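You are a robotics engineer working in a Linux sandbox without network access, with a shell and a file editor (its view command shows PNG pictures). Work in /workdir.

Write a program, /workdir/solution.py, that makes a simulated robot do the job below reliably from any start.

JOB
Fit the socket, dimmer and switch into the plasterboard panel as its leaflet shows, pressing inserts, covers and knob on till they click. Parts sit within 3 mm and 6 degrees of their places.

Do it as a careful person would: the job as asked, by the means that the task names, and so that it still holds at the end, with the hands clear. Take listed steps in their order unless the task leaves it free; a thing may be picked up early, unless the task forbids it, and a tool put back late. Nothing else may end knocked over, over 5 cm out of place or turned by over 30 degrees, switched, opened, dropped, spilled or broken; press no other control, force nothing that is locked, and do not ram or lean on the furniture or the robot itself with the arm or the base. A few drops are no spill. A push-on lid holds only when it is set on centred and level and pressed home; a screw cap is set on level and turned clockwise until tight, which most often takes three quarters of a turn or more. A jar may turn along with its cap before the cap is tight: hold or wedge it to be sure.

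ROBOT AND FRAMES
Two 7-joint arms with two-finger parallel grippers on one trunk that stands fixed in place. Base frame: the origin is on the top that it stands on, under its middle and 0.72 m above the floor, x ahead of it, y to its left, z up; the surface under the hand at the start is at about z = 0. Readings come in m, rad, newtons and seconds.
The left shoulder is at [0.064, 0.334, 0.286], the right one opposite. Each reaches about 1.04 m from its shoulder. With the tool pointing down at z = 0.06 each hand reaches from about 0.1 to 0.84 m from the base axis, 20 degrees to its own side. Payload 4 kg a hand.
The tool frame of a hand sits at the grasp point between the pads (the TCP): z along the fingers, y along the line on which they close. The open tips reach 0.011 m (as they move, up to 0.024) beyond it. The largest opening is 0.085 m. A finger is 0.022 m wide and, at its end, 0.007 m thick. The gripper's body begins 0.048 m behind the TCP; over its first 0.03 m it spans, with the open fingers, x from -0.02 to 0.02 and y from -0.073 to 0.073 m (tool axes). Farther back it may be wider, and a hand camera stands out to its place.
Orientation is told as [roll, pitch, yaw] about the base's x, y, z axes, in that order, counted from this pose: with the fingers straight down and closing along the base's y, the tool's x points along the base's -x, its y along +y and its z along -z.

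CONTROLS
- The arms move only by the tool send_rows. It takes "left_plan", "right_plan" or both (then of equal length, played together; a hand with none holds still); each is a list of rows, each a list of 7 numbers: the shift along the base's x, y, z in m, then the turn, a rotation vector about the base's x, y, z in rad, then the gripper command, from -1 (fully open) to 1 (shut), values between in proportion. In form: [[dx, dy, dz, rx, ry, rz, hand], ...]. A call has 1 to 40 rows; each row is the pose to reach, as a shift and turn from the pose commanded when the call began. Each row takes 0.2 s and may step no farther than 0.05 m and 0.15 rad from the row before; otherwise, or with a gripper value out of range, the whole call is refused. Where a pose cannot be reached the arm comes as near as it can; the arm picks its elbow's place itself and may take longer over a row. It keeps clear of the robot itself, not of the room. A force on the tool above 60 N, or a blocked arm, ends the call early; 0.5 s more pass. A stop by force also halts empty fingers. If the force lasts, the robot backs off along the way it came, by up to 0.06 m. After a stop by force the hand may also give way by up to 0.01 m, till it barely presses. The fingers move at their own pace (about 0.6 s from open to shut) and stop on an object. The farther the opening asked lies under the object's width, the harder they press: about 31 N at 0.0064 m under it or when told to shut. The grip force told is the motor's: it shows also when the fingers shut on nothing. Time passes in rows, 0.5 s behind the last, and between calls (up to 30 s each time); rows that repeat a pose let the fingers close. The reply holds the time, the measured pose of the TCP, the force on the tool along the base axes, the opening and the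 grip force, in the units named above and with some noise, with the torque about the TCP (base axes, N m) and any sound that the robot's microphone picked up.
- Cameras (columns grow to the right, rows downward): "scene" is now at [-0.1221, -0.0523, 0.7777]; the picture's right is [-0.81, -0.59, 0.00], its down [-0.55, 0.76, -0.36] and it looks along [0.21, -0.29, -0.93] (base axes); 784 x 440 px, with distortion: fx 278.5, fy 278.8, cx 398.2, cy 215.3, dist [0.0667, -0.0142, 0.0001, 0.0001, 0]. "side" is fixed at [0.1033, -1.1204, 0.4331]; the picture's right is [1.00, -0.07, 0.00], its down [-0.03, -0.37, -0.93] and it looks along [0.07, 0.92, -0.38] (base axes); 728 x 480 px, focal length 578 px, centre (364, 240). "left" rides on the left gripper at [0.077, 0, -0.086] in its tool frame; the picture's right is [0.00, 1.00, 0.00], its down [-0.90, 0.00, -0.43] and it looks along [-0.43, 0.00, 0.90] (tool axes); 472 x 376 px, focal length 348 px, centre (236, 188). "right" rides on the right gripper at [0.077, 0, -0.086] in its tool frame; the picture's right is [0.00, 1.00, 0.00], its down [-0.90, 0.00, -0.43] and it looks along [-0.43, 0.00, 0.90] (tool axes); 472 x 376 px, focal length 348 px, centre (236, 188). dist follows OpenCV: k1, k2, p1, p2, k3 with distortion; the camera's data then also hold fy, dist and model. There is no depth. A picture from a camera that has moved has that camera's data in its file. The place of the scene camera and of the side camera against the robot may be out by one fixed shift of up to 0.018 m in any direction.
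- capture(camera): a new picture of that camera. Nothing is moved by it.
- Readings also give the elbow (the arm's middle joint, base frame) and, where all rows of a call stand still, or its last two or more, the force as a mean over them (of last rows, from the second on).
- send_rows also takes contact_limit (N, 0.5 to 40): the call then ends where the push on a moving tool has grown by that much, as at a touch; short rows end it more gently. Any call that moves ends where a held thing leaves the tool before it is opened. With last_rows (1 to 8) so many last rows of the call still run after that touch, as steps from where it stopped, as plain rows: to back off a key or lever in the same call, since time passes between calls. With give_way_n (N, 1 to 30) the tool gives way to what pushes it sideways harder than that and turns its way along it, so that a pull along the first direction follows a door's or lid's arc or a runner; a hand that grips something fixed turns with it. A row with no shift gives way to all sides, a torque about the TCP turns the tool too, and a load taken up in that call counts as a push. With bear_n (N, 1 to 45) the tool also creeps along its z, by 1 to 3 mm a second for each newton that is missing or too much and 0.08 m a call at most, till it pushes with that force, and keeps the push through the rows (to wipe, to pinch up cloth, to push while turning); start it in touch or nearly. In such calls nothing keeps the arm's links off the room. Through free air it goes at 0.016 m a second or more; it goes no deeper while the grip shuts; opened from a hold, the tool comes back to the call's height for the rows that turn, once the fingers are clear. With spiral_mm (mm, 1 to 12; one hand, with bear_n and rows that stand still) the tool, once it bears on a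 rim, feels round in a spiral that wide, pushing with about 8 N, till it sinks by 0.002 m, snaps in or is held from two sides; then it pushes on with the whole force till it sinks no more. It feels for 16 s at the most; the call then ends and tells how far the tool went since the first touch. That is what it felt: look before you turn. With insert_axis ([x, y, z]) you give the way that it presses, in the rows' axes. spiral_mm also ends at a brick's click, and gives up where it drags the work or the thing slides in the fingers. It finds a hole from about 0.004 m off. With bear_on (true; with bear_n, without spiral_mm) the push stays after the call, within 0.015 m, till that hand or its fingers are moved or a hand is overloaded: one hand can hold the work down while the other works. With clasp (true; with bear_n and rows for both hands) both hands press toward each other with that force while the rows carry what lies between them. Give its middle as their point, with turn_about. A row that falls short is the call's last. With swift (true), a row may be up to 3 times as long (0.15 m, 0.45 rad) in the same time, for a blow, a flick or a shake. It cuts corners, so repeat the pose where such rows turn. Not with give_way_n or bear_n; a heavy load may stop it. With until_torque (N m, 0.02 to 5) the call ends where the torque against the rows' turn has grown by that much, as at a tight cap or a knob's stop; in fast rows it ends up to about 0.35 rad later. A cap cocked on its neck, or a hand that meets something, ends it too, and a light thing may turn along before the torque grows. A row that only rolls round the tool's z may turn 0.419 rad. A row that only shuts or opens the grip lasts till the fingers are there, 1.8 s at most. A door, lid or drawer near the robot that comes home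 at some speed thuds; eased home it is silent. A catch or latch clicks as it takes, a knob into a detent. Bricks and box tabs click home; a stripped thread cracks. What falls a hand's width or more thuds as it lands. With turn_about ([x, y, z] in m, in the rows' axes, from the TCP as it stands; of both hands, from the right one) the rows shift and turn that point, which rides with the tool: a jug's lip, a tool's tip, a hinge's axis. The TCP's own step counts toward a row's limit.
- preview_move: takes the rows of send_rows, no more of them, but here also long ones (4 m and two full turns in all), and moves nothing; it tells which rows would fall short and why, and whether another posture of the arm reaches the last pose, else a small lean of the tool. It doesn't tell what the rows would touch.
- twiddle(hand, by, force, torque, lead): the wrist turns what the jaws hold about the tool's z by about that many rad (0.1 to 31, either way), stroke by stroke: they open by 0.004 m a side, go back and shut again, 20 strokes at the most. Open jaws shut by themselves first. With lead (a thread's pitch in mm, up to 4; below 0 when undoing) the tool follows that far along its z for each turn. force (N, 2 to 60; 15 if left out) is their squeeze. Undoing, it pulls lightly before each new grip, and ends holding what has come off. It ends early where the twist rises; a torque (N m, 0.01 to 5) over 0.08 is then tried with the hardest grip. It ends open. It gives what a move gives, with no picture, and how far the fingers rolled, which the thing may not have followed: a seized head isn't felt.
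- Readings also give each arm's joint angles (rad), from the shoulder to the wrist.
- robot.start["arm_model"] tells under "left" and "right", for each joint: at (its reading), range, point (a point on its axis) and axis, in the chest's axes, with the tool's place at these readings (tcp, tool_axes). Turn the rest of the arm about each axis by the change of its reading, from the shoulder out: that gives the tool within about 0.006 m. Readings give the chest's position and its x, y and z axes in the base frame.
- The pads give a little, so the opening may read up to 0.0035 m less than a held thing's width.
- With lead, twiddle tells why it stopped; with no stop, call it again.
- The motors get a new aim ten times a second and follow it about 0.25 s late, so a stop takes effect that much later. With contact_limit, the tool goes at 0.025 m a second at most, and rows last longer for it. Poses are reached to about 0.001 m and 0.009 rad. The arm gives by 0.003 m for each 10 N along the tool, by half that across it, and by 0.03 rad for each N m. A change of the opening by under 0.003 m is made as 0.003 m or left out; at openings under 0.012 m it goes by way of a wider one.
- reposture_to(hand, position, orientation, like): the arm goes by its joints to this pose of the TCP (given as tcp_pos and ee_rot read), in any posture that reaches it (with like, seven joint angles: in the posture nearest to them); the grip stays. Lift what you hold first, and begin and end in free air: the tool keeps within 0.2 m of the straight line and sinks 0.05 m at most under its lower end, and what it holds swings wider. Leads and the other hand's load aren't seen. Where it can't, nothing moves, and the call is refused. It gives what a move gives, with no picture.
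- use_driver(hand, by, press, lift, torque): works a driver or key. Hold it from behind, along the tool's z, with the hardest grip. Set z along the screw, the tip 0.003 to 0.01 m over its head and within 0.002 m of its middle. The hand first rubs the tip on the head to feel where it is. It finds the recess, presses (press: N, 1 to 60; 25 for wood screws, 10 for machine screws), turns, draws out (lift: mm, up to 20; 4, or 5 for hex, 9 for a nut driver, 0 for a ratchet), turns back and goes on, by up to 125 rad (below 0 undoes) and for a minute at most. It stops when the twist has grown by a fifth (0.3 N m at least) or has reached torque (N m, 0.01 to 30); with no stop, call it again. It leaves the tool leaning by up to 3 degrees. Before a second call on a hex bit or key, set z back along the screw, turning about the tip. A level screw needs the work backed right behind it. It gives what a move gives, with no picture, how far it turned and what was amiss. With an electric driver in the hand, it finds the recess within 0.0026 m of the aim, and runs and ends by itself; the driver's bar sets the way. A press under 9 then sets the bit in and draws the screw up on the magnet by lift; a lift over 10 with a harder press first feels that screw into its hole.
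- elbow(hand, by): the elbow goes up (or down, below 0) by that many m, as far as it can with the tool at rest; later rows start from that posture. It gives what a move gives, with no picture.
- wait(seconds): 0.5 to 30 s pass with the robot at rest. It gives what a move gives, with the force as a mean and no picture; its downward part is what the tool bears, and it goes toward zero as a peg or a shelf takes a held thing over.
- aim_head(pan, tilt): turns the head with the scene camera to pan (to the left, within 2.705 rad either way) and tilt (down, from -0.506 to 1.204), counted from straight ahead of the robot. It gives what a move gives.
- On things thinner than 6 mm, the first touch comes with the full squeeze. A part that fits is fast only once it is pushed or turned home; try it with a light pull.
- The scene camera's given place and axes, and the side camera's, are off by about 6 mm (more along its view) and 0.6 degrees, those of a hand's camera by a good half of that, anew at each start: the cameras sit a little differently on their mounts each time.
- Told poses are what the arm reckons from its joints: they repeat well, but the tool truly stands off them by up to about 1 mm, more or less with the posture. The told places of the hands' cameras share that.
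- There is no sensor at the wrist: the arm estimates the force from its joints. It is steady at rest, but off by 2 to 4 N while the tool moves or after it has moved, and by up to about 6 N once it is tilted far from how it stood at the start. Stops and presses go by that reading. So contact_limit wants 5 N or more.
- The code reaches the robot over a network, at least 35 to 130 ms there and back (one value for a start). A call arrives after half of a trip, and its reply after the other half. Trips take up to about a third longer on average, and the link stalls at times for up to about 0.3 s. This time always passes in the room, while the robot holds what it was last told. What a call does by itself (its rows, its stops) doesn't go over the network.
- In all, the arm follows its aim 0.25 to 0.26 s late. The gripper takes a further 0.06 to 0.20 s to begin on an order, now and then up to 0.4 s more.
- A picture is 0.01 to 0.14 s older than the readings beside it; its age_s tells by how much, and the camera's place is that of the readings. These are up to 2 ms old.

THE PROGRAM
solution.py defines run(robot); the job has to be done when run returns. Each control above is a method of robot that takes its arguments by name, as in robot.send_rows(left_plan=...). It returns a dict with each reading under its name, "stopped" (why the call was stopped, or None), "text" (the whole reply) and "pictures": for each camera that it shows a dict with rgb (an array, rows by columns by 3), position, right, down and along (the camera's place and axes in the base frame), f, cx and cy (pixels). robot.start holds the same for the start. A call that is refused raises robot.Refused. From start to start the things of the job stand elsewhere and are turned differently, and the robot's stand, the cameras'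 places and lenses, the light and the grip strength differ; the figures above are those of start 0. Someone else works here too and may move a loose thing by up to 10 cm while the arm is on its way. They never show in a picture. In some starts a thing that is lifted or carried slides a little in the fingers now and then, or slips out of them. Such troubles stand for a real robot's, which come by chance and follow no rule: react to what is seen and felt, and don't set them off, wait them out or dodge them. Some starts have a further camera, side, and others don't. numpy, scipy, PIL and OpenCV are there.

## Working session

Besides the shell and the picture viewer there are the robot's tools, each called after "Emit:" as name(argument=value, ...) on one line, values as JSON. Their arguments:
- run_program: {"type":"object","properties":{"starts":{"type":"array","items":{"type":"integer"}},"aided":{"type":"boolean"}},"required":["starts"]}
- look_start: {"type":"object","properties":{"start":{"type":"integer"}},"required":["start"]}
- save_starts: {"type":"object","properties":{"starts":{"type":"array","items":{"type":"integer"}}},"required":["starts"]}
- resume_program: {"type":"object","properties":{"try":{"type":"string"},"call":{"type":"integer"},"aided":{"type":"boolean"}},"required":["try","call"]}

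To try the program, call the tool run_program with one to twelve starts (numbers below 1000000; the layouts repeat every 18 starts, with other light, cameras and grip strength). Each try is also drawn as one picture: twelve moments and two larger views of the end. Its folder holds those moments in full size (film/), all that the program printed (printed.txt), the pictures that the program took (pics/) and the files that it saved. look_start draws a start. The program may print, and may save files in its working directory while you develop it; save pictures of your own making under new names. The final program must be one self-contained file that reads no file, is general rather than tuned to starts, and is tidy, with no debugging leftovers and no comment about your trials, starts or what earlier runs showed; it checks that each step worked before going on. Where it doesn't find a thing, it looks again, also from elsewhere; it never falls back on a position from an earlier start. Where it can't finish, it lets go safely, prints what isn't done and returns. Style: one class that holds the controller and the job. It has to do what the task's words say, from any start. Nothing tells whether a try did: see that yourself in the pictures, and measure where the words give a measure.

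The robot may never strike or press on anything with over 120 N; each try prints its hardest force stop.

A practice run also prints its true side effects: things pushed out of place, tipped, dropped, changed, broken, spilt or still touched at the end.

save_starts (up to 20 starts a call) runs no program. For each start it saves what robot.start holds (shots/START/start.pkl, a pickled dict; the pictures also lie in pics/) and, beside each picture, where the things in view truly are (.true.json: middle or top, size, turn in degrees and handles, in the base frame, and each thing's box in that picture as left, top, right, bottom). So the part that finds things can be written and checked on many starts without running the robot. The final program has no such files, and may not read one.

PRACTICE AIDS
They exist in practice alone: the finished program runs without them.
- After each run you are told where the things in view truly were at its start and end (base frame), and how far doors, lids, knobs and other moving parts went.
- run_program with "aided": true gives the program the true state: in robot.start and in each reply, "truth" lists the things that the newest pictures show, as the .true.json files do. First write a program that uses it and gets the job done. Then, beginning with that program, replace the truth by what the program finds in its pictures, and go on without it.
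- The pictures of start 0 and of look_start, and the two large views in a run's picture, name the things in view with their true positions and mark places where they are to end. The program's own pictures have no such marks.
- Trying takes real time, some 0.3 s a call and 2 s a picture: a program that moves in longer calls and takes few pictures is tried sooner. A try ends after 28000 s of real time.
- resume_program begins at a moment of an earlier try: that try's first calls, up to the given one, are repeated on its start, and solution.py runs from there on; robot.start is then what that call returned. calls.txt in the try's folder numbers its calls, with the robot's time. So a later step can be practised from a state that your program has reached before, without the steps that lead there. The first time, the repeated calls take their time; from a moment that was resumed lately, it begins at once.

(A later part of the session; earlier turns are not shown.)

```bash
cd /workdir && sed -n 420,976p src/d_job.py
```

```text
            self.loose.append(part)
        return bool(part)

    def search(self, form, place):
        """Studies a place if it is on the panel, then the likeliest unknown thing round it."""
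        above = place + (0, 0, BOARD_TOP + 0.01 + form.height / 2)
        seated = [raised(self.seat(), height) for height in (0.0, 0.006)]
        if self.on_panel(place) and self.study(form, above, seated):
            return
        view = self.look_at(place, 0.38)
        if view is None:
            return
        guesses = self.new_in(view, form)
        self.mark_novelty(view)
        points = place + lattice(np.arange(-0.24, 0.25, 0.008), [0.0])
        points[:, 2] = height_at(relief(self.assembly()), points) + form.height / 2
        point, share = most_novel([view], form, points)
        if guesses or share > 0.2:
            self.study(form, middle_of(form, guesses[0])[:3, 3] if guesses else point, guesses)

    def find(self, form):
        """Looks about, first where a part was lost, till a loose one of that shape is known."""
        if self.lost is not None:
            lost, self.lost = self.lost, None
            self.park()
            self.search(form, lost[:3, 3] * (1, 1, 0))
        gangs = carried(self.panel, np.outer(GANGS, (1, 0, 0)))
        for place in [*self.round_panel(0.22, 7), *gangs, *self.round_panel(0.42, 10),
                      *self.round_panel(0.12, 5), *self.round_panel(0.32, 9)]:
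            if any(part.form is form for part in self.loose):
                return
            self.search(form, place)
        raise LookupError("a part was not found")

    def measure(self, view, part):
        """Corrects the pose of a loose part from a view, and tells whether the view shows it."""
        level = (0.0003, 0.002, 0.002) if standing(part.pose) else (0.0015, 0.02, 0.02)
        spread = (0.002, 0.002, *level, 0.03 if part.form.period else 1e-4)
        fit = fit_edges(view, part.form, part.pose, spread, screens=self.assembly())
        if fit is None or fit.support < 0.55:
            self.miss(part)
            return False
        part.pose, part.view = fit.pose, view
        return True

    def fit_held(self, view, spread):
        """A fit of the part in the fingers; the spread is in the jaws' level axes."""
        tool = self.tool()
        axes = shifted(*carried(tool, np.array([0, 0, fingertip(self.opening())])), heading(tool))
        fit = fit_edges(view, self.held.form, tool @ self.held.pose, spread, axes)
        if fit is None:
            raise RuntimeError("it was not seen in the fingers")
        fit.pose = np.linalg.inv(tool) @ fit.pose
        return fit

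    def drift(self, view, guides, seat, part):
        """The small move from where the guides are thought to be to where a view shows them.

        The part is one that stands in front of them.  With too little in sight, there is no move.
        """
        edges = np.vstack([np.c_[carried(guide.pose, guide.form.edges[:, :3]),
                                 guide.form.edges[:, 3:] @ guide.pose[:3, :3].T]
                           for guide in guides])
        fit = fit_edges(view, SimpleNamespace(edges=edges, solids=(), chamfer=0), np.eye(4),
                        DRIFTED, seat, [*self.assembly(), part])
        return fit.pose if fit and fit.support > 0.6 and len(fit.points) > 60 else np.eye(4)

    # Planning

    def maps(self, without=None):
        return [self.obstacles(margin, without) for margin in (0.0, 0.004, 0.012)]

    def effort(self, tool, maps, gap):
        """A cost for working at a pose: for the arm's reach and for things in the hand's way."""
        hovers = raised(tool, HOVER), backed(tool, HOVER)
        strain = self.strain(tool) + max(map(self.strain, hovers))
        if strain == np.inf:
            return strain
        points = carried(tool, hand_points(min(gap, FULL_OPENING)))
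        depths = np.array([max(-clearance(heights, points), 0) for heights in maps])
        return strain + (depths > 0.001) @ (3, 4, 0.3) + depths @ (40, 20, 2)

    def habit(self, tool):
        """A cost for a grasp that has failed before, and a gain for the one that is at hand."""
        return (2 * sum(within(tool, failed, 0.015, 0.3) for failed in self.failed_grasps)
                - 0.3 * within(self.aim, backed(tool, HOVER), 0.012, 0.2))

    def vacant(self, part, poses, margin=0.024):
        """Those of the poses at which a part would have bare bench under and round it."""
        heights, body = self.obstacles(margin, without=part), skin(part.form.solids)
        return [pose for pose in poses if height_at(heights, carried(pose, body)).max() < 0.01]

    def free_spots(self, part):
        """Poses on the bare bench, in reach and near the panel, where a part can be put down."""
        poses = [shifted(*place, heading(part.pose)) for radius in np.arange(0.12, 0.42, 0.02)
                 for place in self.round_panel(radius, 60)]
        spots = []
        for spot in self.vacant(part, poses, 0.044) + self.vacant(part, poses):
            if (0.28 < apart(self.shoulders[self.hand], spot) < EASY_REACH
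                    and not any(within(spot, other, 0.06, 1) for other in spots)):
                spots.append(spot)
        return spots[:16]

    def plans(self, part):
        """The ways to take a part to its seat or, if all are poor, to a spot for a better grip."""
        form, maps, seat, ways = part.form, self.maps(part), self.seat(), holds(part.form.grips)

        def efforts(pose, play):
            return np.array([self.effort(pose @ hold.grasp, maps, hold.grip.width + play)
                             for hold in ways])

        prices = np.array([1.5 * abs(hold.lean) + 10 * np.hypot(*hold.grip.frame[:2, 3])
                           for hold in ways])
        suits = np.where([hold.grip.seats and abs(hold.lean) < 0.36 for hold in ways], 0, np.inf)
        habits = [self.habit(part.pose @ hold.grasp) for hold in ways]
        taking = efforts(part.pose, 0.018) + prices + habits
        standoff = max(form.floor + 0.003 - form.home - form.grips[0].frame[2, 3], 0)
        turn = heading(part.pose) - heading(seat)
        turns = [turn - wrap(turn, form.repeat)] if form.repeat else ROUND
        goals = [seat @ shifted(yaw=turn) for turn in turns]
        leaving = [efforts(raised(goal, standoff), 0.006) + suits for goal in goals]
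        if self.unchecked or (taking + leaving).min() > 2:
            onward = prices + np.min(leaving, axis=0)
            for spot in self.free_spots(part):
                there = efforts(spot, 0.018)
                goals.append(spot)
                leaving.append(there + (there + onward).min() + 1)
        for number, goal in enumerate(goals):
            for hold, cost in zip(ways, taking + leaving[number]):
                yield Plan(cost, part, hold, goal, number < len(turns))

    def rightings(self, part):
        """The ways to begin setting a fallen part on its feet, which may take several grips."""
        form, maps = part.form, self.maps(part)
        ways = holds(form.tilters, STEEP_LEANS)

        def efforts(pose):
            tools, gap = [pose @ hold.grasp for hold in ways], ways[0].grip.width + 0.018
            return np.array([self.effort(tool, maps, gap) + 0.3 * tool[2, 0] ** 2
                             for tool in tools])

        side = form.lying if part.pose[2, 2] > -0.4 else np.pi / 2
        rests = [resting(form, nudge([0, 0, 0, tilt, 0, 0]))
                 for tilt in (0, -0.3, 0.3, -side, side, np.pi)]
        goals = self.vacant(part, [spot @ shifted(yaw=turn) @ rest for spot in self.free_spots(part)
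                                   for turn in ROUND[::2] for rest in rests])
        if not goals:
            return
        levelness = np.array([[goal[2, 2]] for goal in goals])
        upright = levelness > 0.9
        table = np.array([efforts(goal) for goal in goals]) + 5 * (1 - levelness) * upright
        leaving = np.where(upright, table, np.inf)
        for _ in range(3):
            onward = (table + leaving.min(axis=0)).min(axis=1, keepdims=True)
            leaving = table + np.where(upright, 0, 1 + onward)
        for turn in form.alike:
            spin = shifted(yaw=turn)
            for way, effort, costs in zip(ways, efforts(part.pose @ spin), leaving.T):
                hold = way._replace(grasp=spin @ way.grasp)
                taking = effort + self.habit(part.pose @ hold.grasp)
                for best in np.argsort(costs)[:3]:
                    yield Plan(taking + costs[best], part, hold, goals[best] @ spin.T, False)

    def shoves(self, part):
        """The ways to drag a part that is hemmed in into the open, under the shut fingers."""
        maps, middle = self.maps(part), middle_of(part.form, part.pose)[:3, 3]
        level = np.linalg.inv(part.pose) @ shifted(*middle)
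        steps = np.vstack([circle(0.12, corners=16), circle(0.2, corners=16)])
        for margin, price in ((0.044, 6), (0.024, 6.5)):
            for goal in self.vacant(part, [shifted(*step) @ part.pose for step in steps], margin):
                if middle[2] < 0.04 and self.vacant(part, [(part.pose + goal) / 2], 0.0):
                    for hold in holds(grips(0.0, 0.0, ROUND, side=level), [0.0]):
                        tools = [pose @ hold.grasp for pose in (part.pose, goal)]
                        cost = sum(self.effort(tool, maps, 0.0) for tool in tools)
                        cost += price + self.habit(tools[0]) + 3 * apart(middle, goal)
                        yield Plan(cost, part, hold, goal, False)

    def choose(self, form):
        """The best plan, if any, for a loose part of that shape; one on the panel comes first."""
        self.find(form)
        plans = []
        for part in self.loose:
            if part.form is form:
                ways = self.plans(part) if part.pose[2, 2] > 0.8 else []
                ways = [plan for plan in ways if not (plan.final and self.unchecked)]
                if part.pose[2, 2] < 0.98:
                    ways += self.rightings(part)
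                if all(plan.cost > 6 for plan in ways):
                    ways += self.shoves(part)
                plans += [plan for plan in ways if plan.cost < np.inf]
        plans.sort(key=lambda plan: plan.cost - 10 * (middle_of(form, plan.part.pose)[2, 3] > 0.04))
        for plan in plans[:40]:
            if self.feasible([plan.part.pose @ plan.hold.grasp, plan.goal @ plan.hold.grasp]):
                return plan
        return None

    # Handling

    def approach(self, form):
        """Brings the open hand over a part, following it if it has moved; returns the plan."""
        view = None
        for _ in range(7):
            plan = self.choose(form)
            if plan is None:
                self.fetch(next(part for part in self.loose if part.form is form))
                continue
            hover = backed(plan.part.pose @ plan.hold.grasp, HOVER)
            if view and plan.part.view is view and within(self.aim, hover, 0.012, 0.2):
                return plan
            self.gap = FULL_OPENING
            self.failed_grasps.append(plan.part.pose @ plan.hold.grasp)
            self.travel(hover)
            self.failed_grasps.pop()
            view = self.look()
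            self.take_stock(view)
            if any(part is plan.part for part in self.loose):
                self.measure(view, plan.part)
        raise RuntimeError("it was not where it had been seen")

    def close_on(self, part, hold):
        self.forget(part)
        self.set_gap(0.0)
        if abs(self.opening() - hold.grip.width) > 0.003:
            self.miss(part)
            raise RuntimeError("the fingers did not close on it")
        self.held = thing(part.form, np.linalg.inv(hold.grasp), hold=hold, origin=part.pose)
        self.skyline[cv2.dilate(relief([part]), disc(0.012)) > 0] = 0

    def pick_up(self, plan):
        part, grip = plan.part, plan.hold.grip
        tips = shifted(z=fingertip(grip.width))
        self.gap = min(grip.width + 0.018, FULL_OPENING)
        self.failed_grasps.append(part.pose @ plan.hold.grasp)
        for distance in (0.017, 0.0):
            self.line_up(backed(part.pose @ plan.hold.grasp, distance), tips)
            if not self.measure(self.look(), part):
                raise RuntimeError("it was not between the fingers")
        self.close_on(part, plan.hold)
        self.failed_grasps.pop()
        self.rise(0.03)

    def fetch(self, part):
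        """Has the other hand bring a far part nearer, going by where the working hand saw it."""
        spots, maps = self.free_spots(part), self.maps(part)
        far = apart(self.shoulders[self.hand], part.pose) > EASY_REACH
        if not (far and spots and standing(part.pose)):
            raise RuntimeError("it is out of reach")
        self.park()
        self.use(next(hand for hand in HANDS if hand != self.worker))
        self.forget(part)
        self.lost = part.pose
        ways, gap = holds(part.form.grips, LEANS[:9]), part.form.grips[0].width + 0.018
        efforts = np.array([[self.effort(pose @ way.grasp, maps, gap) + abs(way.lean)
                             for way in ways] for pose in (part.pose, *spots)])
        costs = efforts[0] + efforts[1:]
        if costs.min() > 6:
            raise RuntimeError("the way to it is not seen to be clear")
        spot, way = np.unravel_index(costs.argmin(), costs.shape)
        tool = part.pose @ ways[way].grasp
        self.gap = min(gap, FULL_OPENING)
        self.travel(backed(tool, HOVER))
        self.line_up(tool, shifted(z=fingertip(ways[way].grip.width)))
        self.close_on(part, ways[way])
        self.lost = None
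        self.rise(0.03)
        self.relay(spots[spot])
        self.recover()

    def shove(self, plan):
        self.failed_grasps.append(plan.part.pose @ plan.hold.grasp)
        self.set_gap(0.0)
        self.line_up(raised(self.failed_grasps[-1], HOVER), shifted(z=fingertip(0.0)))
        if not self.lower(fingertip(0.0) + 0.004):
            self.rise(-0.002)
        self.straight(plan.goal @ np.linalg.inv(plan.part.pose) @ self.aim, 0.004, contact_limit=15)
        self.rise(HOVER)
        self.forget(plan.part)
        self.lost = plan.goal

    def backdrop(self, over):
        """A pose to the side of this one, where the held part shows against the bare bench."""
        maps, clutter = self.maps(), self.obstacles(0.05)

        def cost(pose):
            eye, middle = carried(pose, np.array([CAMERA, self.held.pose[:3, 3]]))
            ground = middle + (middle - eye) * middle[2] / (eye[2] - middle[2])
            busy = height_at(clutter, ground) > 0.005
            return self.effort(pose, maps, self.held.hold.grip.width) + busy

        return min((shifted(x, y) @ over for radius in (0.12, 0.18, 0.24)
                    for x, y in circle(2 * radius, corners=12)), key=cost)

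    def sight(self, seat):
        """From over the seat, measures the held part and its place; returns the seat as seen."""
        held, form = self.held, self.held.form
        over = raised(seat, form.entry + 0.018)
        self.travel(over @ np.linalg.inv(held.pose))
        view = self.look()
        fit = self.fit_held(view, FIRM)
        if fit.support < 0.85 or not within(fit.pose, held.pose, 0.0018, 0.025):
            self.travel(self.backdrop(self.aim))
            view = self.look()
            held.pose = max((self.fit_held(view, spread) for spread in (FIRM, SLID)),
                            key=lambda fit: fit.support).pose
            fit = self.fit_held(view, FIRM)
            if fit.support < 0.66:
                raise RuntimeError("it was not seen in the fingers")
            self.travel(over @ np.linalg.inv(fit.pose))
            view = self.look()
        held.pose = fit.pose
        guides = [part for part in self.fitted if part.form is SHAPES.get(form.guide)]
        part = thing(form, self.tool() @ held.pose)
        return self.drift(view, guides or self.assembly(), seat, part) @ seat

    def wiggle(self):
        """Rubs round in widening circles, bearing down lightly, till the held part sinks."""
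        touch = self.tool()[2, 3]
        middle = raised(self.aim, touch - self.aim[2, 3] - 0.0015)
        for diameter in np.arange(0.0016, 0.007, 0.0008):
            self.follow([shifted(x, y) @ middle for x, y in circle(diameter, corners=12)])
            if self.tool()[2, 3] < touch - 0.0007:
                middle[:2, 3] = self.tool()[:2, 3]
                break
        self.straight(middle)

    def spiral(self):
        self.follow([self.aim] * 5, bear_n=10, spiral_mm=4, insert_axis=[0, 0, -1])

    def lower_in(self, seat):
        """Lowers the held part into its seat till it or the fingers touch; tells if it went in."""
        form, goal = self.held.form, seat @ np.linalg.inv(self.held.pose)
        self.line_up(raised(goal, form.mouth + 0.003), self.held.pose)
        for search in (None, self.wiggle, self.spiral):
            if search:
                search()
            self.lower(goal[2, 3] - 0.004)
            if self.tool()[2, 3] < goal[2, 3] + form.inside:
                return True
        return False

    def let_go(self):
        self.held = None
        self.set_gap(self.opening() + 0.0075)

    def regrip(self, part):
        """Takes a part that rests in its seat so high up that it can go home in the fingers."""
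        maps = self.maps()
        self.loose.append(part)
        hold = min(holds(part.form.regrips), key=lambda hold: 3 * abs(hold.lean) + self.effort(
            raised(part.pose @ hold.grasp, 0.002), maps, hold.grip.width + 0.006))
        tool, reach = part.pose @ hold.grasp, fingertip(hold.grip.width)
        self.travel(raised(tool, 0.03))
        self.line_up(raised(tool, 0.002), shifted(z=reach))
        self.lower(self.aim[2, 3] - 0.012, stride=0.001)
        touch = self.tool()[2, 3] + reach - fingertip(self.opening())
        self.line_up(raised(tool, touch + 0.0025 - tool[2, 3]), shifted(z=reach))
        self.close_on(part, hold)

    def turn_round(self, axes, turn):
        self.straight(axes @ shifted(yaw=turn) @ np.linalg.inv(axes) @ self.aim)

    def set_square(self, seat):
        """Turns the held part in its seat till a view shows it square."""
        for _ in range(3):
            seen = self.tool() @ self.fit_held(self.look(), SPUN).pose
            turn = offset(seen, seat)[5]
            if abs(turn) < 0.008:
                return
            self.turn_round(seat, turn)

    def twist_box(self, pose, turn):
        """Presses the fingertips on the rim of a wall box in its hole, and turns it by them."""
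        above = self.aim
        self.set_gap(0.055)
        self.lower(BOARD_TOP)
        self.rise(-0.002)
        self.turn_round(pose, turn)
        self.rise(0.01)
        self.straight(above, 0.01)
        self.set_gap(FULL_OPENING)

    def clicked(self):
        """Whether a snap was heard, and no pop after it."""
        return self.sounds.rfind("snap") > self.sounds.rfind("pop")

    def put_in(self, nominal):
        form = self.held.form
        self.sounds = ""
        for _ in range(3):
            seat = self.sight(nominal)
            if self.lower_in(seat):
                break
            self.rise(form.entry + 0.01 - form.mouth)
        else:
            self.lost = nominal if form is WALL_BOX else None
            raise RuntimeError("it did not go in")
        if form.spins and not self.clicked():
            self.set_square(seat)
        if form.regrips and not self.clicked():
            self.let_go()
            self.rise(0.03)
            self.regrip(thing(form, seat))
        for force in (22, 30, 38):
            if form.clicks and not self.clicked():
                self.lower(self.aim[2, 3] - 0.03, force, 0.0015)
        self.let_go()
        self.rise(0.045)
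        self.set_gap(FULL_OPENING)
        self.inspect(thing(form, nominal))

    def examine(self, part):
        """The part as a view shows it, and how far it is off its place, which is its given pose."""
        view, form = self.look(), part.form
        seat = self.drift(view, self.assembly(), part.pose, part) @ part.pose
        spread = (0.0015, 0.0015, 0.002, 0.02, 0.02, 0.03 if form.period else 1e-4)
        fit = fit_edges(view, form, seat, spread, screens=self.assembly())
        if fit is None or fit.support < (0.3 if form.clicks and self.clicked() else 0.6):
            self.lost = part.pose
            raise RuntimeError("it was not seen in its place")
        pose = turned_by_marks([view], form, fit.pose)
        return thing(form, pose, view=view), offset(seat, pose)

    def settle(self, part):
        """The part as it is seen, and whether that is in place; a wall box is turned till it is."""
        form = part.form
        for twists in itertools.count():
            seen, (x, y, z, _, _, turn) = self.examine(part)
            home = np.hypot(x, y) < 0.003 and z < min(form.inside, 0.003) and abs(turn) < form.play
            if home or form is not WALL_BOX or twists == 3:
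                return seen, home
            self.twist_box(seen.pose, -turn)

    def inspect(self, part):
        """Counts a part as fitted if it clicked, where it should, and a view shows it in place."""
        seen, home = self.settle(part)
        if not home or part.form.clicks and not self.clicked():
            self.loose.append(seen)
            raise RuntimeError("it is not home")
        self.fitted.append(part)

    def visit_box(self, seat):
        maps = self.maps()
        tools = [raised(seat @ hold.grasp, 0.014) for hold in holds(WALL_BOX.grips, LEANS[:7])]
        self.gap = FULL_OPENING
        self.travel(raised(min(tools, key=lambda tool: self.effort(tool, maps, 0.06)), 0.043))

    def check_boxes(self):
        """Once nothing lies on the panel, sees to open boxes that a falling part may have hit."""
        while self.unchecked and not any(self.on_panel(part.pose[:3, 3]) for part in self.loose):
            box = self.unchecked.pop()
            self.visit_box(box.pose)
            self.settle(box)

    def adopt_box(self):
        """Sees to a wall box that has fallen into the next hole by itself; tells if one has."""
        seat = self.seat()
        sunk = [part for part in self.loose
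                if part.form is WALL_BOX and within(part.pose, seat, 0.012, 4)]
        if sunk:
            self.visit_box(seat)
            self.forget(*sunk)
            self.inspect(thing(WALL_BOX, seat))
        return bool(sunk)

    def put_down(self, spot):
        goal = spot @ np.linalg.inv(self.held.pose)
        self.travel(raised(goal, 0.03))
        self.lower(goal[2, 3] - 0.003)
        self.let_go()
        self.straight(backed(self.aim, HOVER), 0.01)

    def relay(self, spot):
        """Puts the held part down for another grip, and notes how it lies."""
        form = self.held.form
        self.put_down(spot)
        if standing(spot):
            self.loose.append(thing(form, spot))
            return
        self.park()
        if not self.study(form, middle_of(form, spot)[:3, 3], [spot]):
            self.lost = spot

    def recover(self):
        """Frees the hand, puts down what it holds and parks it; the working hand is next."""
        if not self.held:
            self.set_gap(self.opening() + 0.008 if self.opening() > 0.02 else self.gap)
        self.rise(max(0.16 - self.aim[2, 3], 0))
        if self.held:
            part = thing(self.held.form, self.tool() @ self.held.pose)
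            maps, gap = self.maps(), self.held.hold.grip.width + 0.006
            grasp = np.linalg.inv(self.held.pose)
            spots = [self.held.origin, *self.free_spots(part)]
            self.lost = min(spots, key=lambda spot: self.effort(spot @ grasp, maps, gap))
            self.put_down(self.lost)
        self.park()
        self.use(self.worker)

    # The job

    def prepare(self):
        """Finds the panel, and takes the nearest hand whose camera shows it well."""
        for hand in HANDS:
            self.use(hand)
            self.park()
        for _ in filter(self.locate_panel, self.overviews()):
            for hand in sorted(HANDS, key=lambda hand: apart(self.shoulders[hand], self.panel)):
                self.use(hand)
                if self.survey():
                    self.worker = hand
                    return
                self.blind_hands.append(hand)
                self.park()
        raise LookupError("the panel was not found")

    def fit(self, kind):
        """Fits the part that is next, starting afresh after each trouble."""
        form, troubled = SHAPES[kind], False
        for _ in range(ATTEMPTS):
            try:
                if troubled or self.flipped():
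                    self.recover()
                    troubled = False
                self.find(form)
                if self.adopt_box():
                    return
                self.check_boxes()
                plan = self.approach(form)
                if not plan.hold.grip.width:
                    self.shove(plan)
                    continue
                self.pick_up(plan)
                if plan.final:
                    self.put_in(plan.goal)
                    return
                self.relay(plan.goal)
            except (RuntimeError, self.robot.Refused) as trouble:
                print(f"{kind}: {trouble}")
                troubled = True
        raise RuntimeError(f"{kind}: given up")

    def assemble(self):
        self.prepare()
        for kind, _ in STEPS:
            self.fit(kind)

    def work(self):
        for stage in (self.assemble, self.recover):
            try:
                stage()
            except (RuntimeError, LookupError, self.robot.Refused) as trouble:
                print(trouble)
        if len(self.fitted) < len(STEPS):
            print("Not fitted:", ", ".join(kind for kind, _ in STEPS[len(self.fitted):]))


def run(robot):
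    Fitter(robot).work()
```

```bash
cd /workdir && tail -60 runs/070_start48/log.txt | cut -c1-220; cat runs/070_start48/printed.txt | tail -20
```

```text
  travel #783 [340.6 522.  326.3] -145.6 [0.34, 0.6, 0.35, 0.0, 0.0, 0.0] j [ 0.2  0.1  0.8  1.7 -0.1  1.4  0.1]
  SEARCH dimmer cover [80.1  6.9  7. ] #770-783 [] merits [(-465, 0.6), (-521, 0.4), (-568, 0.4)]
  travel #785 [ 362.7 -250.2  274.8] 120.0 [0.56, -1.1, 0.28, 0.05, 0.3, 0.0] j [ 1.1  0.6  0.   1.1  0.   1.1 -0. ]
  travel #788 [ 291.7 -167.3  223. ] 15.0 [0.55, -1.13, 0.25, -1.74, 0.0, 0.0] j [ 0.9  0.7 -0.4  1.2  0.3  1.3  1.6]
  travel #791 [ 297.  -105.6  210.5] 90.0 [0.38, -0.9, 0.2, -0.67, 0.45, 0.0] j [ 0.6  0.4 -0.3  1.9 -0.3  0.6  0.8]
  travel #794 [ 301.7 -168.6  223. ] 150.0 [0.55, -1.12, 0.25, 0.6, 0.0, 0.0] j [ 1.2  0.6  0.2  1.2 -0.1  1.3 -0.5]
  travel #797 [ 238.7 -181.5  210.5] -165.0 [0.55, -1.48, 0.2, 1.74, 0.45, 0.0] j [ 1.8  0.7  0.6  1.3  0.1  1.2 -1.6]
  travel #799 [340.6 522.  326.3] -145.6 [0.34, 0.6, 0.35, 0.0, 0.0, 0.0] j [ 0.5  0.1  1.3  1.7 -0.1  1.4  0.2]
  unwind [ 0.5  0.1  1.3  1.7 -0.1  1.4  0.2] [-0.5  0.1  0.1  1.7 -0.   1.3  0. ]
  SEARCH dimmer cover [ 297.  -165.9   73. ] #786-800 [] merits [(-213, 3.1), (-228, 3.1)]
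  travel #802 [ 279.8 -136.1  274.8] 120.0 [0.42, -1.15, 0.28, 0.1, 0.3, 0.0] j [ 0.7  0.4 -0.7  1.6  0.4  0.9 -0.4]
  travel #805 [ 153.9 -176.3  274.8] 105.0 [0.42, -1.4, 0.28, 0.1, 0.3, 0.0] j [ 0.9  0.4 -0.8  1.6  0.4  1.  -0.4]
  travel #808 [ 180.  -320.8  274.8] 60.0 [0.6, -1.29, 0.28, -0.81, 0.3, 0.0] j [ 1.   0.9 -0.9  0.9  0.5  1.3  0.5]
  travel #811 [ 353.7 -337.4  199.9] 45.0 [0.69, -0.92, 0.17, -1.44, 0.6, 0.0] j [ 0.7  1.2 -1.1  0.6  0.4  1.4  1.2]
  travel #814 [ 312.6 -335.9  210.5] 75.0 [0.61, -1.08, 0.2, -0.75, 0.45, 0.0] j [ 0.7  1.  -0.9  1.   0.5  1.   0.4]
  travel #817 [ 269.4 -366.5  217.9] 135.0 [0.65, -1.35, 0.23, 0.56, 0.3, 0.0] j [ 1.2  1.  -0.4  0.7  0.5  1.3 -0.7]
  infeasible [[0.68, -1.5, 0.2, 1.24, 0.45, 0.0]] row 5: the arm would meet the other arm; short by 0.007 m and 0.122 rad; no clear posture reaches the last pose from her
  infeasible [[0.66, -1.58, 0.17, 1.32, 0.6, 0.0]] row 4: the arm would meet the other arm; short by 0.011 m and 0.122 rad; no clear posture reaches the last pose from her
  infeasible [[0.63, -1.46, 0.2, 0.94, 0.45, 0.0]] row 4: the arm would meet the other arm; short by 0.008 m and 0.087 rad; no clear posture reaches the last pose from her
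  infeasible [[0.6, -1.54, 0.17, 1.02, 0.6, 0.0]] row 4: the arm would meet the other arm; short by 0.007 m and 0.052 rad; no clear posture reaches the last pose from her
  travel #824 [ 254.3 -351.5  210.5] 135.0 [0.59, -1.4, 0.2, 0.62, 0.45, 0.0] j [ 1.2  0.8 -0.4  1.1  0.6  1.  -0.9]
  travel #826 [340.6 522.  326.3] -145.6 [0.34, 0.6, 0.35, 0.0, 0.0, 0.0] j [-0.2  0.1  0.4  1.7 -0.   1.4  0. ]
  SEARCH dimmer cover [ 297.  -394.1   73. ] #809-826 [] merits [(25, 0.3), (-128, 0.3), (-161, 0.2)]
  travel #828 [ 288.1 -360.9  274.8] 105.0 [0.64, -1.24, 0.28, -0.07, 0.3, 0.0] j [ 1.1  0.9 -0.4  0.6  0.4  1.4 -0.1]
  travel #831 [ 469.7 -250.5  252.4] 165.0 [0.59, -1.15, 0.22, 0.89, 0.6, 0.0] j [ 1.2  0.7  0.1  1.1  0.5  1.  -1.1]
  travel #834 [471.8 -65.4 274.8] 165.0 [0.49, -0.85, 0.28, 0.59, 0.3, 0.0] j [ 0.8  0.5 -0.1  1.4  0.3  1.  -0.7]
  travel #837 [281.1  35.1 274.8] 180.0 [0.32, -1.16, 0.28, 1.16, 0.3, 0.0] j [ 1.   0.1 -0.1  1.9  0.3  1.  -1.3]
  travel #840 [ 66.7   6.  274.8] 165.0 [0.31, -1.84, 0.28, 1.57, 0.3, 0.0] j [ 1.4  0.1 -0.4  1.9  0.4  1.2 -1.7]
  travel #843 [ -11.1 -153.4  274.8] 30.0 [0.44, -1.55, 0.28, -1.07, 0.3, 0.0] j [ 1.   0.5 -0.9  1.6  0.2  1.1  0.8]
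  travel #846 [121.7  69.4 157. ] -0.0 [0.27, -1.34, 0.18, -1.8, 0.0, 0.0] j [ 0.5  0.3 -1.   2.3  0.4  0.8  1.4]
  travel #849 [135.7  84.2 156.1] 60.0 [0.23, -1.12, 0.18, -0.97, 0.15, 0.0] j [ 0.3  0.1 -0.9  2.4 -0.   0.6  0.9]
  travel #852 [131.1  65.6 157. ] 135.0 [0.27, -1.31, 0.18, 0.52, 0.0, 0.0] j [ 0.8  0.2 -0.6  2.2  0.1  0.7 -0.7]
  travel #855 [ 89.5  79.6 151.9] 165.0 [0.23, -1.83, 0.16, 1.56, 0.3, 0.0] j [ 1.6  0.1 -0.2  2.4  0.5  0.7 -2. ]
  travel #857 [340.6 522.  326.3] -145.6 [0.34, 0.6, 0.35, 0.0, 0.0, 0.0] j [ 0.2  0.1  0.9  1.7 -0.1  1.4  0.1]
  SEARCH dimmer cover [127.2  69.4   7. ] #844-857 [] merits [(9, 0.9), (-6, 0.9), (-36, 2.3)]
  travel #860 [ 156.9 -458.4  252.4] 60.0 [0.66, -1.29, 0.22, -0.81, 0.6, 0.0] j [ 1.3  1.  -0.   0.6 -0.4  1.1  0.9]
  infeasible [[0.7, -1.46, 0.1, -0.11, 0.6, 0.0]] row 6: the arm would meet the other arm; short by 0.005 m and 0.017 rad; no clear posture reaches the last pose from her
  infeasible [[0.7, -1.56, 0.1, 0.25, 0.6, 0.0]] row 6: the arm would meet the other arm; short by 0.022 m and 0.122 rad; no clear posture reaches the last pose from her
  infeasible [[0.7, -1.46, 0.1, -0.11, 0.6, 0.0]] row 6: the arm would meet the other arm; short by 0.005 m and 0.017 rad; no clear posture reaches the last pose from her
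  infeasible [[0.7, -1.56, 0.1, 0.25, 0.6, 0.0]] row 6: the arm would meet the other arm; short by 0.022 m and 0.122 rad; no clear posture reaches the last pose from her
  infeasible [[0.7, -1.56, 0.1, 0.25, 0.6, 0.0]] row 6: the arm would meet the other arm; short by 0.022 m and 0.122 rad; no clear posture reaches the last pose from her
  infeasible [[0.7, -1.46, 0.1, -0.11, 0.6, 0.0]] row 6: the arm would meet the other arm; short by 0.005 m and 0.017 rad; no clear posture reaches the last pose from her
  infeasible [[0.7, -1.56, 0.1, 0.25, 0.6, 0.0]] row 6: the arm would meet the other arm; short by 0.022 m and 0.122 rad; no clear posture reaches the last pose from her
  infeasible [[0.7, -1.46, 0.1, -0.11, 0.6, 0.0]] row 6: the arm would meet the other arm; short by 0.005 m and 0.017 rad; no clear posture reaches the last pose from her
  travel #871 [340.6 522.  326.3] -145.6 [0.34, 0.6, 0.35, 0.0, 0.0, 0.0] j [ 0.2  0.1  0.9  1.7 -0.1  1.4  0.1]
  SEARCH dimmer cover [ 133.8 -616.5    7. ] #861-871 [] merits [(0, 2.8), (0, 2.8), (0, 0.4)]
  travel #874 [ 285.9 -485.   252.4] 105.0 [0.67, -1.3, 0.22, -0.01, 0.6, 0.0] j [ 1.3  1.  -0.   0.6  0.   1.   0. ]
  infeasible [[0.7, -1.46, 0.1, -0.11, 0.6, 0.0]] row 8: the arm would meet the other arm; short by 0.009 m and 0.017 rad; no clear posture reaches the last pose from her
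  infeasible [[0.7, -1.56, 0.1, 0.25, 0.6, 0.0]] row 5: the arm would meet the other arm; short by 0.023 m and 0.0 rad; no clear posture reaches the last pose from here)
  infeasible [[0.7, -1.46, 0.1, -0.11, 0.6, 0.0]] row 8: the arm would meet the other arm; short by 0.009 m and 0.017 rad; no clear posture reaches the last pose from her
  infeasible [[0.7, -1.56, 0.1, 0.25, 0.6, 0.0]] row 5: the arm would meet the other arm; short by 0.023 m and 0.0 rad; no clear posture reaches the last pose from here)
  infeasible [[0.7, -1.56, 0.1, 0.25, 0.6, 0.0]] row 5: the arm would meet the other arm; short by 0.023 m and 0.0 rad; no clear posture reaches the last pose from here)
  infeasible [[0.7, -1.46, 0.1, -0.11, 0.6, 0.0]] row 8: the arm would meet the other arm; short by 0.009 m and 0.017 rad; no clear posture reaches the last pose from her
  infeasible [[0.7, -1.56, 0.1, 0.25, 0.6, 0.0]] row 5: the arm would meet the other arm; short by 0.023 m and 0.0 rad; no clear posture reaches the last pose from here)
  infeasible [[0.7, -1.46, 0.1, -0.11, 0.6, 0.0]] row 8: the arm would meet the other arm; short by 0.009 m and 0.017 rad; no clear posture reaches the last pose from her
  travel #885 [340.6 522.  326.3] -145.6 [0.34, 0.6, 0.35, 0.0, 0.0, 0.0] j [ 0.2  0.1  0.8  1.7 -0.1  1.4  0.1]
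  SEARCH dimmer cover [ 133.8 -616.7    7. ] #875-885 [] merits [(0, 2.8), (0, 2.8), (0, 0.4)]
  travel #887 [ 424.4 -405.   252.4] 135.0 [0.66, -1.2, 0.22, 0.41, 0.6, 0.0] j [ 1.2  1.   0.2  0.7  0.1  1.  -0.4]
  RECOVER #888 pic 183  w 0.0851 [ 424.7 -405.4  252.8] 135.0 sup 0.57 ['a part was not found']
  travel #891 [340.6 522.  326.3] -145.6 [0.34, 0.6, 0.35, 0.0, 0.0, 0.0] j [ 0.3  0.1  1.1  1.7 -0.1  1.4  0.1]
wall box: balked on purpose
socket insert: balked on purpose
dimmer insert: the way to it is not seen to be clear
dimmer insert: balked on purpose
frame: balked on purpose
socket cover: balked on purpose
socket cover: it slipped out of the fingers
dimmer cover: the way to it is not seen to be clear
a part was not found
Not fitted: dimmer cover, switch rocker, knob
```

```bash
cd /workdir && grep -n "RECOVER\|SEARCH\|FETCH\|fetch" runs/070_start48/log.txt | cut -c1-200 | head -70; sed -n 1,263p src/a_head.py
```

```text
54:  RECOVER #95 pic 24 held w 0.0672 [ 259.9 -279.4  126.3] 135.0 sup 0.82 ['wall box: balked on purpose']
66:  SEARCH wall box [ 142.5 -103.4   23.4] #105-119 [('[307.6 -41.1  -0.2] 10.5', 'tilt 0.00'), ('[ 142.4 -103.3   -0.3] -31.0', 'tilt 0.00')] merits [(596, 0.0), (596, 0.0), (596, 0.0)]
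99:  FETCH socket insert [ 430.2 -488.6   -0. ] 68.0
104:  RECOVER #193 pic 40  w 0.052 [413.2 -69.9 117.7] 157.7 sup 1.00 ['wall box: balked on purpose']
114:  RECOVER #210 pic 44 held w 0.0424 [ 260.  -209.   128.1] 134.7 sup 0.95 ['socket insert: balked on purpose']
124:  SEARCH socket insert [401.8 -86.3  20. ] #220-233 [('[401.8 -86.4   0.4] -90.2', 'tilt 0.00')] merits [(605, 0.0), (601, 0.0), (597, 0.0)]
154:  FETCH dimmer insert [ 141.9 -495.2   -0. ] 3.1
157:  RECOVER #277 pic 55  w 0.06 [  84.3 -669.4  326.1] 94.2 sup 0.98 ['dimmer insert: the way to it is not seen to be clear']
167:  SEARCH dimmer insert [ 142.7 -494.6   27.5] #285-299 [('[ 142.5 -494.6   -0.2] 93.3', 'tilt 0.01')] merits [(568, 0.0), (568, 0.0), (568, 0.0)]
181:  FETCH dimmer insert [ 142.5 -494.6   -0.2] 93.3
186:  RECOVER #324 pic 60  w 0.0512 [ 402.9 -104.4  117.9] 93.2 sup 1.00 ['dimmer insert: the way to it is not seen to be clear']
196:  RECOVER #345 pic 64 held w 0.044 [ 258.6 -280.2  127.6] 90.0 sup 0.87 ['dimmer insert: balked on purpose']
209:  SEARCH dimmer insert [  81.4 -119.3   27.4] #355-371 [('[  81.3 -119.3    0.2] -89.7', 'tilt 0.00')] merits [(646, 0.0), (646, 0.0), (646, 0.0)]
225:  FETCH switch insert [ 301.2 -520.7    0. ] 80.7
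229:  RECOVER #406 pic 74  w 0.0512 [413.1 -69.4 115.1] 171.0 sup 0.99 ['dimmer insert: balked on purpose']
266:  RECOVER #476 pic 88 held w 0.0813 [ 259.6 -280.3  119. ] 89.7 sup 0.82 ['frame: balked on purpose']
276:  SEARCH frame [ 415.4 -190.5    5.8] #486-499 [('[ 415.5 -190.8   -0.1] -82.9', 'tilt 0.00')] merits [(1232, 0.0), (1232, 0.0), (1232, 0.0)]
301:  RECOVER #534 pic 102 held w 0.0547 [ 260.5 -209.   114.5] 90.2 sup 1.00 ['socket cover: balked on purpose']
313:  SEARCH socket cover [  49.8 -127.2    6.9] #544-558 [('[  49.7 -127.3   -0.3] 90.3', 'tilt 0.01')] merits [(432, 0.0), (432, 0.0), (432, 0.0)]
320:  RECOVER #568 pic 110  w 0.0 [  49.7 -127.4   55.6] 90.1 sup 0.86 ['socket cover: it slipped out of the fingers']
329:  SEARCH socket cover [  49.6 -126.4    7. ] #575-588 [('[  49.5 -126.4   -0.6] 0.4', 'tilt 0.01')] merits [(410, 0.0), (410, 0.0), (410, 0.0)]
350:  FETCH dimmer cover [ 133.9 -617.     0. ] 82.5
352:  RECOVER #630 pic 120  w 0.0592 [  84.  -669.7  326.3] 94.1 sup 0.94 ['dimmer cover: the way to it is not seen to be clear']
366:  SEARCH dimmer cover [61.7 63.5  7. ] #648-661 [] merits [(-379, 0.2), (-389, 0.8), (-401, 0.9)]
378:  SEARCH dimmer cover [ 133.7 -616.9    7. ] #665-676 [] merits [(0, 2.8), (0, 2.8), (0, 0.4)]
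389:  SEARCH dimmer cover [ 133.9 -616.7    7. ] #680-690 [] merits [(0, 2.8), (0, 2.8), (0, 0.4)]
396:  SEARCH dimmer cover [ 259.9 -209.    73. ] #693-706 [] merits []
404:  SEARCH dimmer cover [ 259.9 -280.    73. ] #709-723 [] merits [(-490, 1.6), (-494, 2.2), (-524, 1.3)]
412:  SEARCH dimmer cover [ 259.9 -351.    73. ] #726-740 [] merits [(-214, 0.3), (-394, 1.1), (-480, 0.4)]
422:  SEARCH dimmer cover [ 42.1 -56.6   7. ] #752-766 [] merits [(-440, 0.2), (-452, 0.3), (-468, 0.1)]
429:  SEARCH dimmer cover [80.1  6.9  7. ] #770-783 [] merits [(-465, 0.6), (-521, 0.4), (-568, 0.4)]
437:  SEARCH dimmer cover [ 297.  -165.9   73. ] #786-800 [] merits [(-213, 3.1), (-228, 3.1)]
450:  SEARCH dimmer cover [ 297.  -394.1   73. ] #809-826 [] merits [(25, 0.3), (-128, 0.3), (-161, 0.2)]
462:  SEARCH dimmer cover [127.2  69.4   7. ] #844-857 [] merits [(9, 0.9), (-6, 0.9), (-36, 2.3)]
473:  SEARCH dimmer cover [ 133.8 -616.5    7. ] #861-871 [] merits [(0, 2.8), (0, 2.8), (0, 0.4)]
484:  SEARCH dimmer cover [ 133.8 -616.7    7. ] #875-885 [] merits [(0, 2.8), (0, 2.8), (0, 0.4)]
486:  RECOVER #888 pic 183  w 0.0851 [ 424.7 -405.4  252.8] 135.0 sup 0.57 ['a part was not found']
"""Fits a socket, a dimmer and a switch into a plasterboard panel.

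The order is the leaflet's: wall boxes, inserts, frame, covers, knob.  Things are
found by their colours and then measured by fitting their edges in the pictures.
Lengths are in metres, and poses are 4 x 4 matrices in the base frame.
"""
import contextlib
import functools
import itertools
from collections import namedtuple
from types import SimpleNamespace

import cv2
import numpy as np
from scipy.ndimage import gaussian_filter, map_coordinates
from scipy.optimize import least_squares
from scipy.spatial.transform import Rotation

HANDS = ("left", "right")
WOOD, PALE, DARK, GREEN, ORANGE, BLUE, OTHER, BARE = 1, 2, 4, 8, 16, 32, 64, 128
GREY = PALE | DARK
ANY = 127
BENCH_TINTS = np.linspace((0.03, 0.19, 5.0), (0.29, 0.37, 5.0), 13)

BOARD_TOP = 0.056
PITCH = 0.071
FULL_OPENING = 0.085
WRIST, FOREARM, UPPER_ARM = 0.3096, 0.314, 0.421
CAMERA = np.array([0.077, 0.0, -0.086])
DOWN = np.diag([-1.0, 1.0, -1.0, 1.0])
LEANS = (0.0, *np.outer((0.07, 0.14, 0.21, 0.28, 0.35, 0.48, 0.6), (-1, 1)).flat)
STEEP_LEANS = np.arange(-12, 13) * 0.115
HOVER = 0.065
EASY_REACH = 0.64
ATTEMPTS = 20
PARKED = (-0.6, 0.1, 0.0, 1.7, 0.0, 1.35, 0.0)

# How far a part may be off, along and about three axes, when its edges are fitted.
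FIRM = (0.0015, 0.0005, 0.001, 0.005, 0.02, 0.01)
SLID = (0.006, 0.001, 0.006, 0.02, 0.15, 0.03)
SPUN = (0.001, 0.0005, 0.001, 0.005, 0.01, 0.05)
DRIFTED = (0.0007, 0.0007, 0.0002, 0.001, 0.001, 0.004)

CELL = 0.004
MAP_CORNER = np.array([-0.4, -1.1])
MAP_SIZE = (350, 550)
MAP_LEVELS = (0.0, 0.015, 0.03, 0.05, 0.075, 0.1, 0.13, 0.16, 0.2, 0.24)
TALLEST = 0.28
CARRY_LEVELS = (0.06, 0.078, 0.098, 0.115, 0.145, 0.18, 0.23, TALLEST + 0.02)

# A grasp is the tool's pose in the thing's frame.  A final plan's goal is on the panel.
Hold = namedtuple("Hold", "grip lean grasp")
Plan = namedtuple("Plan", "cost part hold goal final")


# Geometry

def wrap(angle, period=2 * np.pi):
    return (angle + period / 2) % period - period / 2


def shifted(x=0.0, y=0.0, z=0.0, yaw=0.0):
    cos, sin = np.cos(yaw), np.sin(yaw)
    return np.array([[cos, -sin, 0, x], [sin, cos, 0, y], [0, 0, 1, z], [0, 0, 0, 1]])


def nudge(step):
    """The pose made of a shift (first three numbers) and a rotation vector."""
    pose = shifted(*step[:3])
    pose[:3, :3] = Rotation.from_rotvec(step[3:]).as_matrix()
    return pose


def offset(start, end):
    """The shift and the turn, along and about the base's axes, from one pose to another."""
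    turn = Rotation.from_matrix(end[:3, :3] @ start[:3, :3].T).as_rotvec()
    return np.r_[end[:3, 3] - start[:3, 3], turn]


def moved(pose, step):
    result = nudge(step) @ pose
    result[:3, 3] = pose[:3, 3] + step[:3]
    return result


def within(start, end, distance, angle):
    step = offset(start, end)
    return np.linalg.norm(step[:3]) < distance and np.linalg.norm(step[3:]) < angle


def apart(point, pose):
    """The level distance between a point and a pose."""
    return np.linalg.norm(point[:2] - pose[:2, 3])


def raised(pose, height):
    return shifted(z=height) @ pose


def tool_pose(point, yaw, lean, roll=0.0):
    """The tool pointing down, but for a lean about the line on which the fingers close."""
    return shifted(*point, yaw) @ nudge([0, 0, 0, roll, 0, 0]) @ nudge([0, 0, 0, 0, lean, 0]) @ DOWN


def backed(tool, distance):
    return tool @ shifted(z=-distance)


def carried(pose, points):
    return points @ pose[:3, :3].T + pose[:3, 3]


def heading(pose):
    return np.arctan2(-pose[0, 1], pose[1, 1])


def circle(diameter, x=0.0, y=0.0, corners=24):
    angles = np.arange(corners) * 2 * np.pi / corners
    return np.c_[np.cos(angles), np.sin(angles)] * diameter / 2 + (x, y)


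def rectangle(length, width=None, x=0.0, y=0.0):
    half = np.array([length, width or length]) / 2
    return np.array([[-1, -1], [1, -1], [1, 1], [-1, 1]]) * half + (x, y)


def rim(outline, z, spacing=0.003):
    """Points along an outline at a height, each followed by its tangent."""
    rows = []
    for start, end in zip(outline, np.roll(outline, -1, axis=0)):
        length = np.linalg.norm(end - start)
        count = max(1, round(length / spacing))
        for share in (np.arange(count) + 0.5) / count:
            rows.append([*(start + share * (end - start)), z, *((end - start) / length), 0])
    return np.array(rows)


def strokes(edges, length):
    """For points with tangents, the two ends of a short line through each."""
    return edges[:, None, :3] + edges[:, None, 3:] * [[-length / 2], [length / 2]]


def dots(outline, z, spacing=0.012):
    return rim(outline, z, spacing)[:, :3]


def ring(diameter, z, count=8, x=0.0):
    return np.c_[circle(diameter, x, corners=count), np.full(count, z)]


def skin(solids):
    """Points along the upper and lower edges of prisms."""
    return np.vstack([dots(outline, z, 0.008) for outline, *ends in solids for z in ends])


def lattice(steps, heights):
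    return np.array(list(itertools.product(steps, steps, heights)))


def corners(solid):
    outline, bottom, top = solid
    return np.array([[*corner, z] for corner in outline for z in (bottom, top)])


def hidden(points, eye, pose, solid):
    """Which of the points a convex prism hides from the eye."""
    outline, bottom, top = solid
    sides = np.roll(outline, -1, axis=0) - outline
    normals = np.c_[sides[:, 1], -sides[:, 0]] / np.linalg.norm(sides, axis=1, keepdims=True)
    limits = np.r_[(normals * outline).sum(axis=1), top, -bottom] - 0.0004
    normals = np.r_[np.c_[normals, np.zeros(len(normals))], [[0, 0, 1], [0, 0, -1]]]
    back = np.linalg.inv(pose)
    start = carried(back, points) @ normals.T - limits
    rate = carried(back, eye) @ normals.T - limits - start
    crossing = -start / np.where(np.abs(rate) < 1e-9, 1e-9, rate)
    enters = np.where(rate < 0, crossing, 0).max(axis=1)
    return enters < np.where(rate < 0, 1, crossing).min(axis=1)


def fingertip(opening):
    """How far the fingertips reach beyond the TCP."""
    return np.sqrt(0.0571 ** 2 - (opening / 2 - 0.0049) ** 2) - 0.0325


def finger_solids(opening):
    """The pads and knuckles, in the tool frame."""
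    tip = fingertip(opening)
    pieces = ((0.022, 0.008, 0.0, 0.019), (0.022, 0.014, 0.019, 0.038),
              (0.038, 0.033, 0.038, 0.07))
    return [(rectangle(wide, thick, y=side * (opening + thick) / 2), tip - far, tip - near)
            for wide, thick, near, far in pieces for side in (-1, 1)]


@functools.lru_cache(None)
def hand_points(opening):
    """Points on the fingers, the gripper, its camera and the wrist, in the tool frame."""
    return skin([*finger_solids(opening),
                 (rectangle(0.04, max(opening + 0.062, 0.125)), -0.1, -0.048),
                 (rectangle(0.1, 0.09, x=-0.01), -0.16, -0.075),
                 (rectangle(0.04, x=0.08), -0.12, -0.078),
                 (rectangle(0.09, x=0.045), -0.17, -0.13),
                 (circle(0.1, corners=12), -0.25, -0.2),
                 (circle(0.14, corners=12), -0.35, -0.3)])


def wrist_radii(rise):
    """The nearest to the shoulder and the farthest that the wrist goes at ease, at that rise."""
    folded = max(0.258 ** 2 - rise ** 2, 0) ** 0.5
    upright = max(FOREARM ** 2 - (UPPER_ARM - rise) ** 2, 0) ** 0.5 + 0.015
    return max(folded, upright), max(0.71 ** 2 - rise ** 2, 0) ** 0.5


def holds(grips, leans=LEANS):
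    """Each grip at each lean."""
    result = []
    for grip, lean in itertools.product(grips, leans):
        tips = tool_pose((0, 0, 0.011 * abs(np.sin(lean))), grip.turn, lean)
        result.append(Hold(grip, lean, grip.frame @ backed(tips, fingertip(grip.width))))
    return result


def resting(form, pose):
    """The pose, raised or lowered till the thing lies on the bench."""
    return raised(pose, -min(carried(pose, corners(solid))[:, 2].min() for solid in form.solids))


def standing(pose):
    """Whether a thing at that pose stands on its feet on the bench."""
    return pose[2, 2] > 0.998 and pose[2, 3] < 0.003


def middle_of(form, pose):
    return pose @ shifted(z=form.height / 2)


def cells(points):
    indices = np.rint((points[..., :2] - MAP_CORNER) / CELL).astype(int)
    return indices.clip(0, np.array(MAP_SIZE) - 1)


def height_at(heights, points):
    return heights[tuple(np.moveaxis(cells(points), -1, 0))]


def disc(radius):
    return cv2.getStructuringElement(cv2.MORPH_ELLIPSE, (2 * round(radius / CELL) + 1,) * 2)


def relief(parts):
    """The map of the heights of these parts."""
    prisms = [carried(part.pose, corners(solid)) for part in parts for solid in part.form.solids]
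    heights = np.zeros(MAP_SIZE, np.float32)
    for prism in sorted(prisms, key=lambda prism: prism[:, 2].max()):
        outline = cv2.convexHull(np.int32(cells(prism)[:, ::-1]))
        cv2.fillConvexPoly(heights, outline, float(prism[:, 2].max()))
    return heights


def clearance(heights, points):
    """How far the lowest of the points stays above a map of heights."""
    return (points[:, 2] - height_at(heights, points)).min()
```

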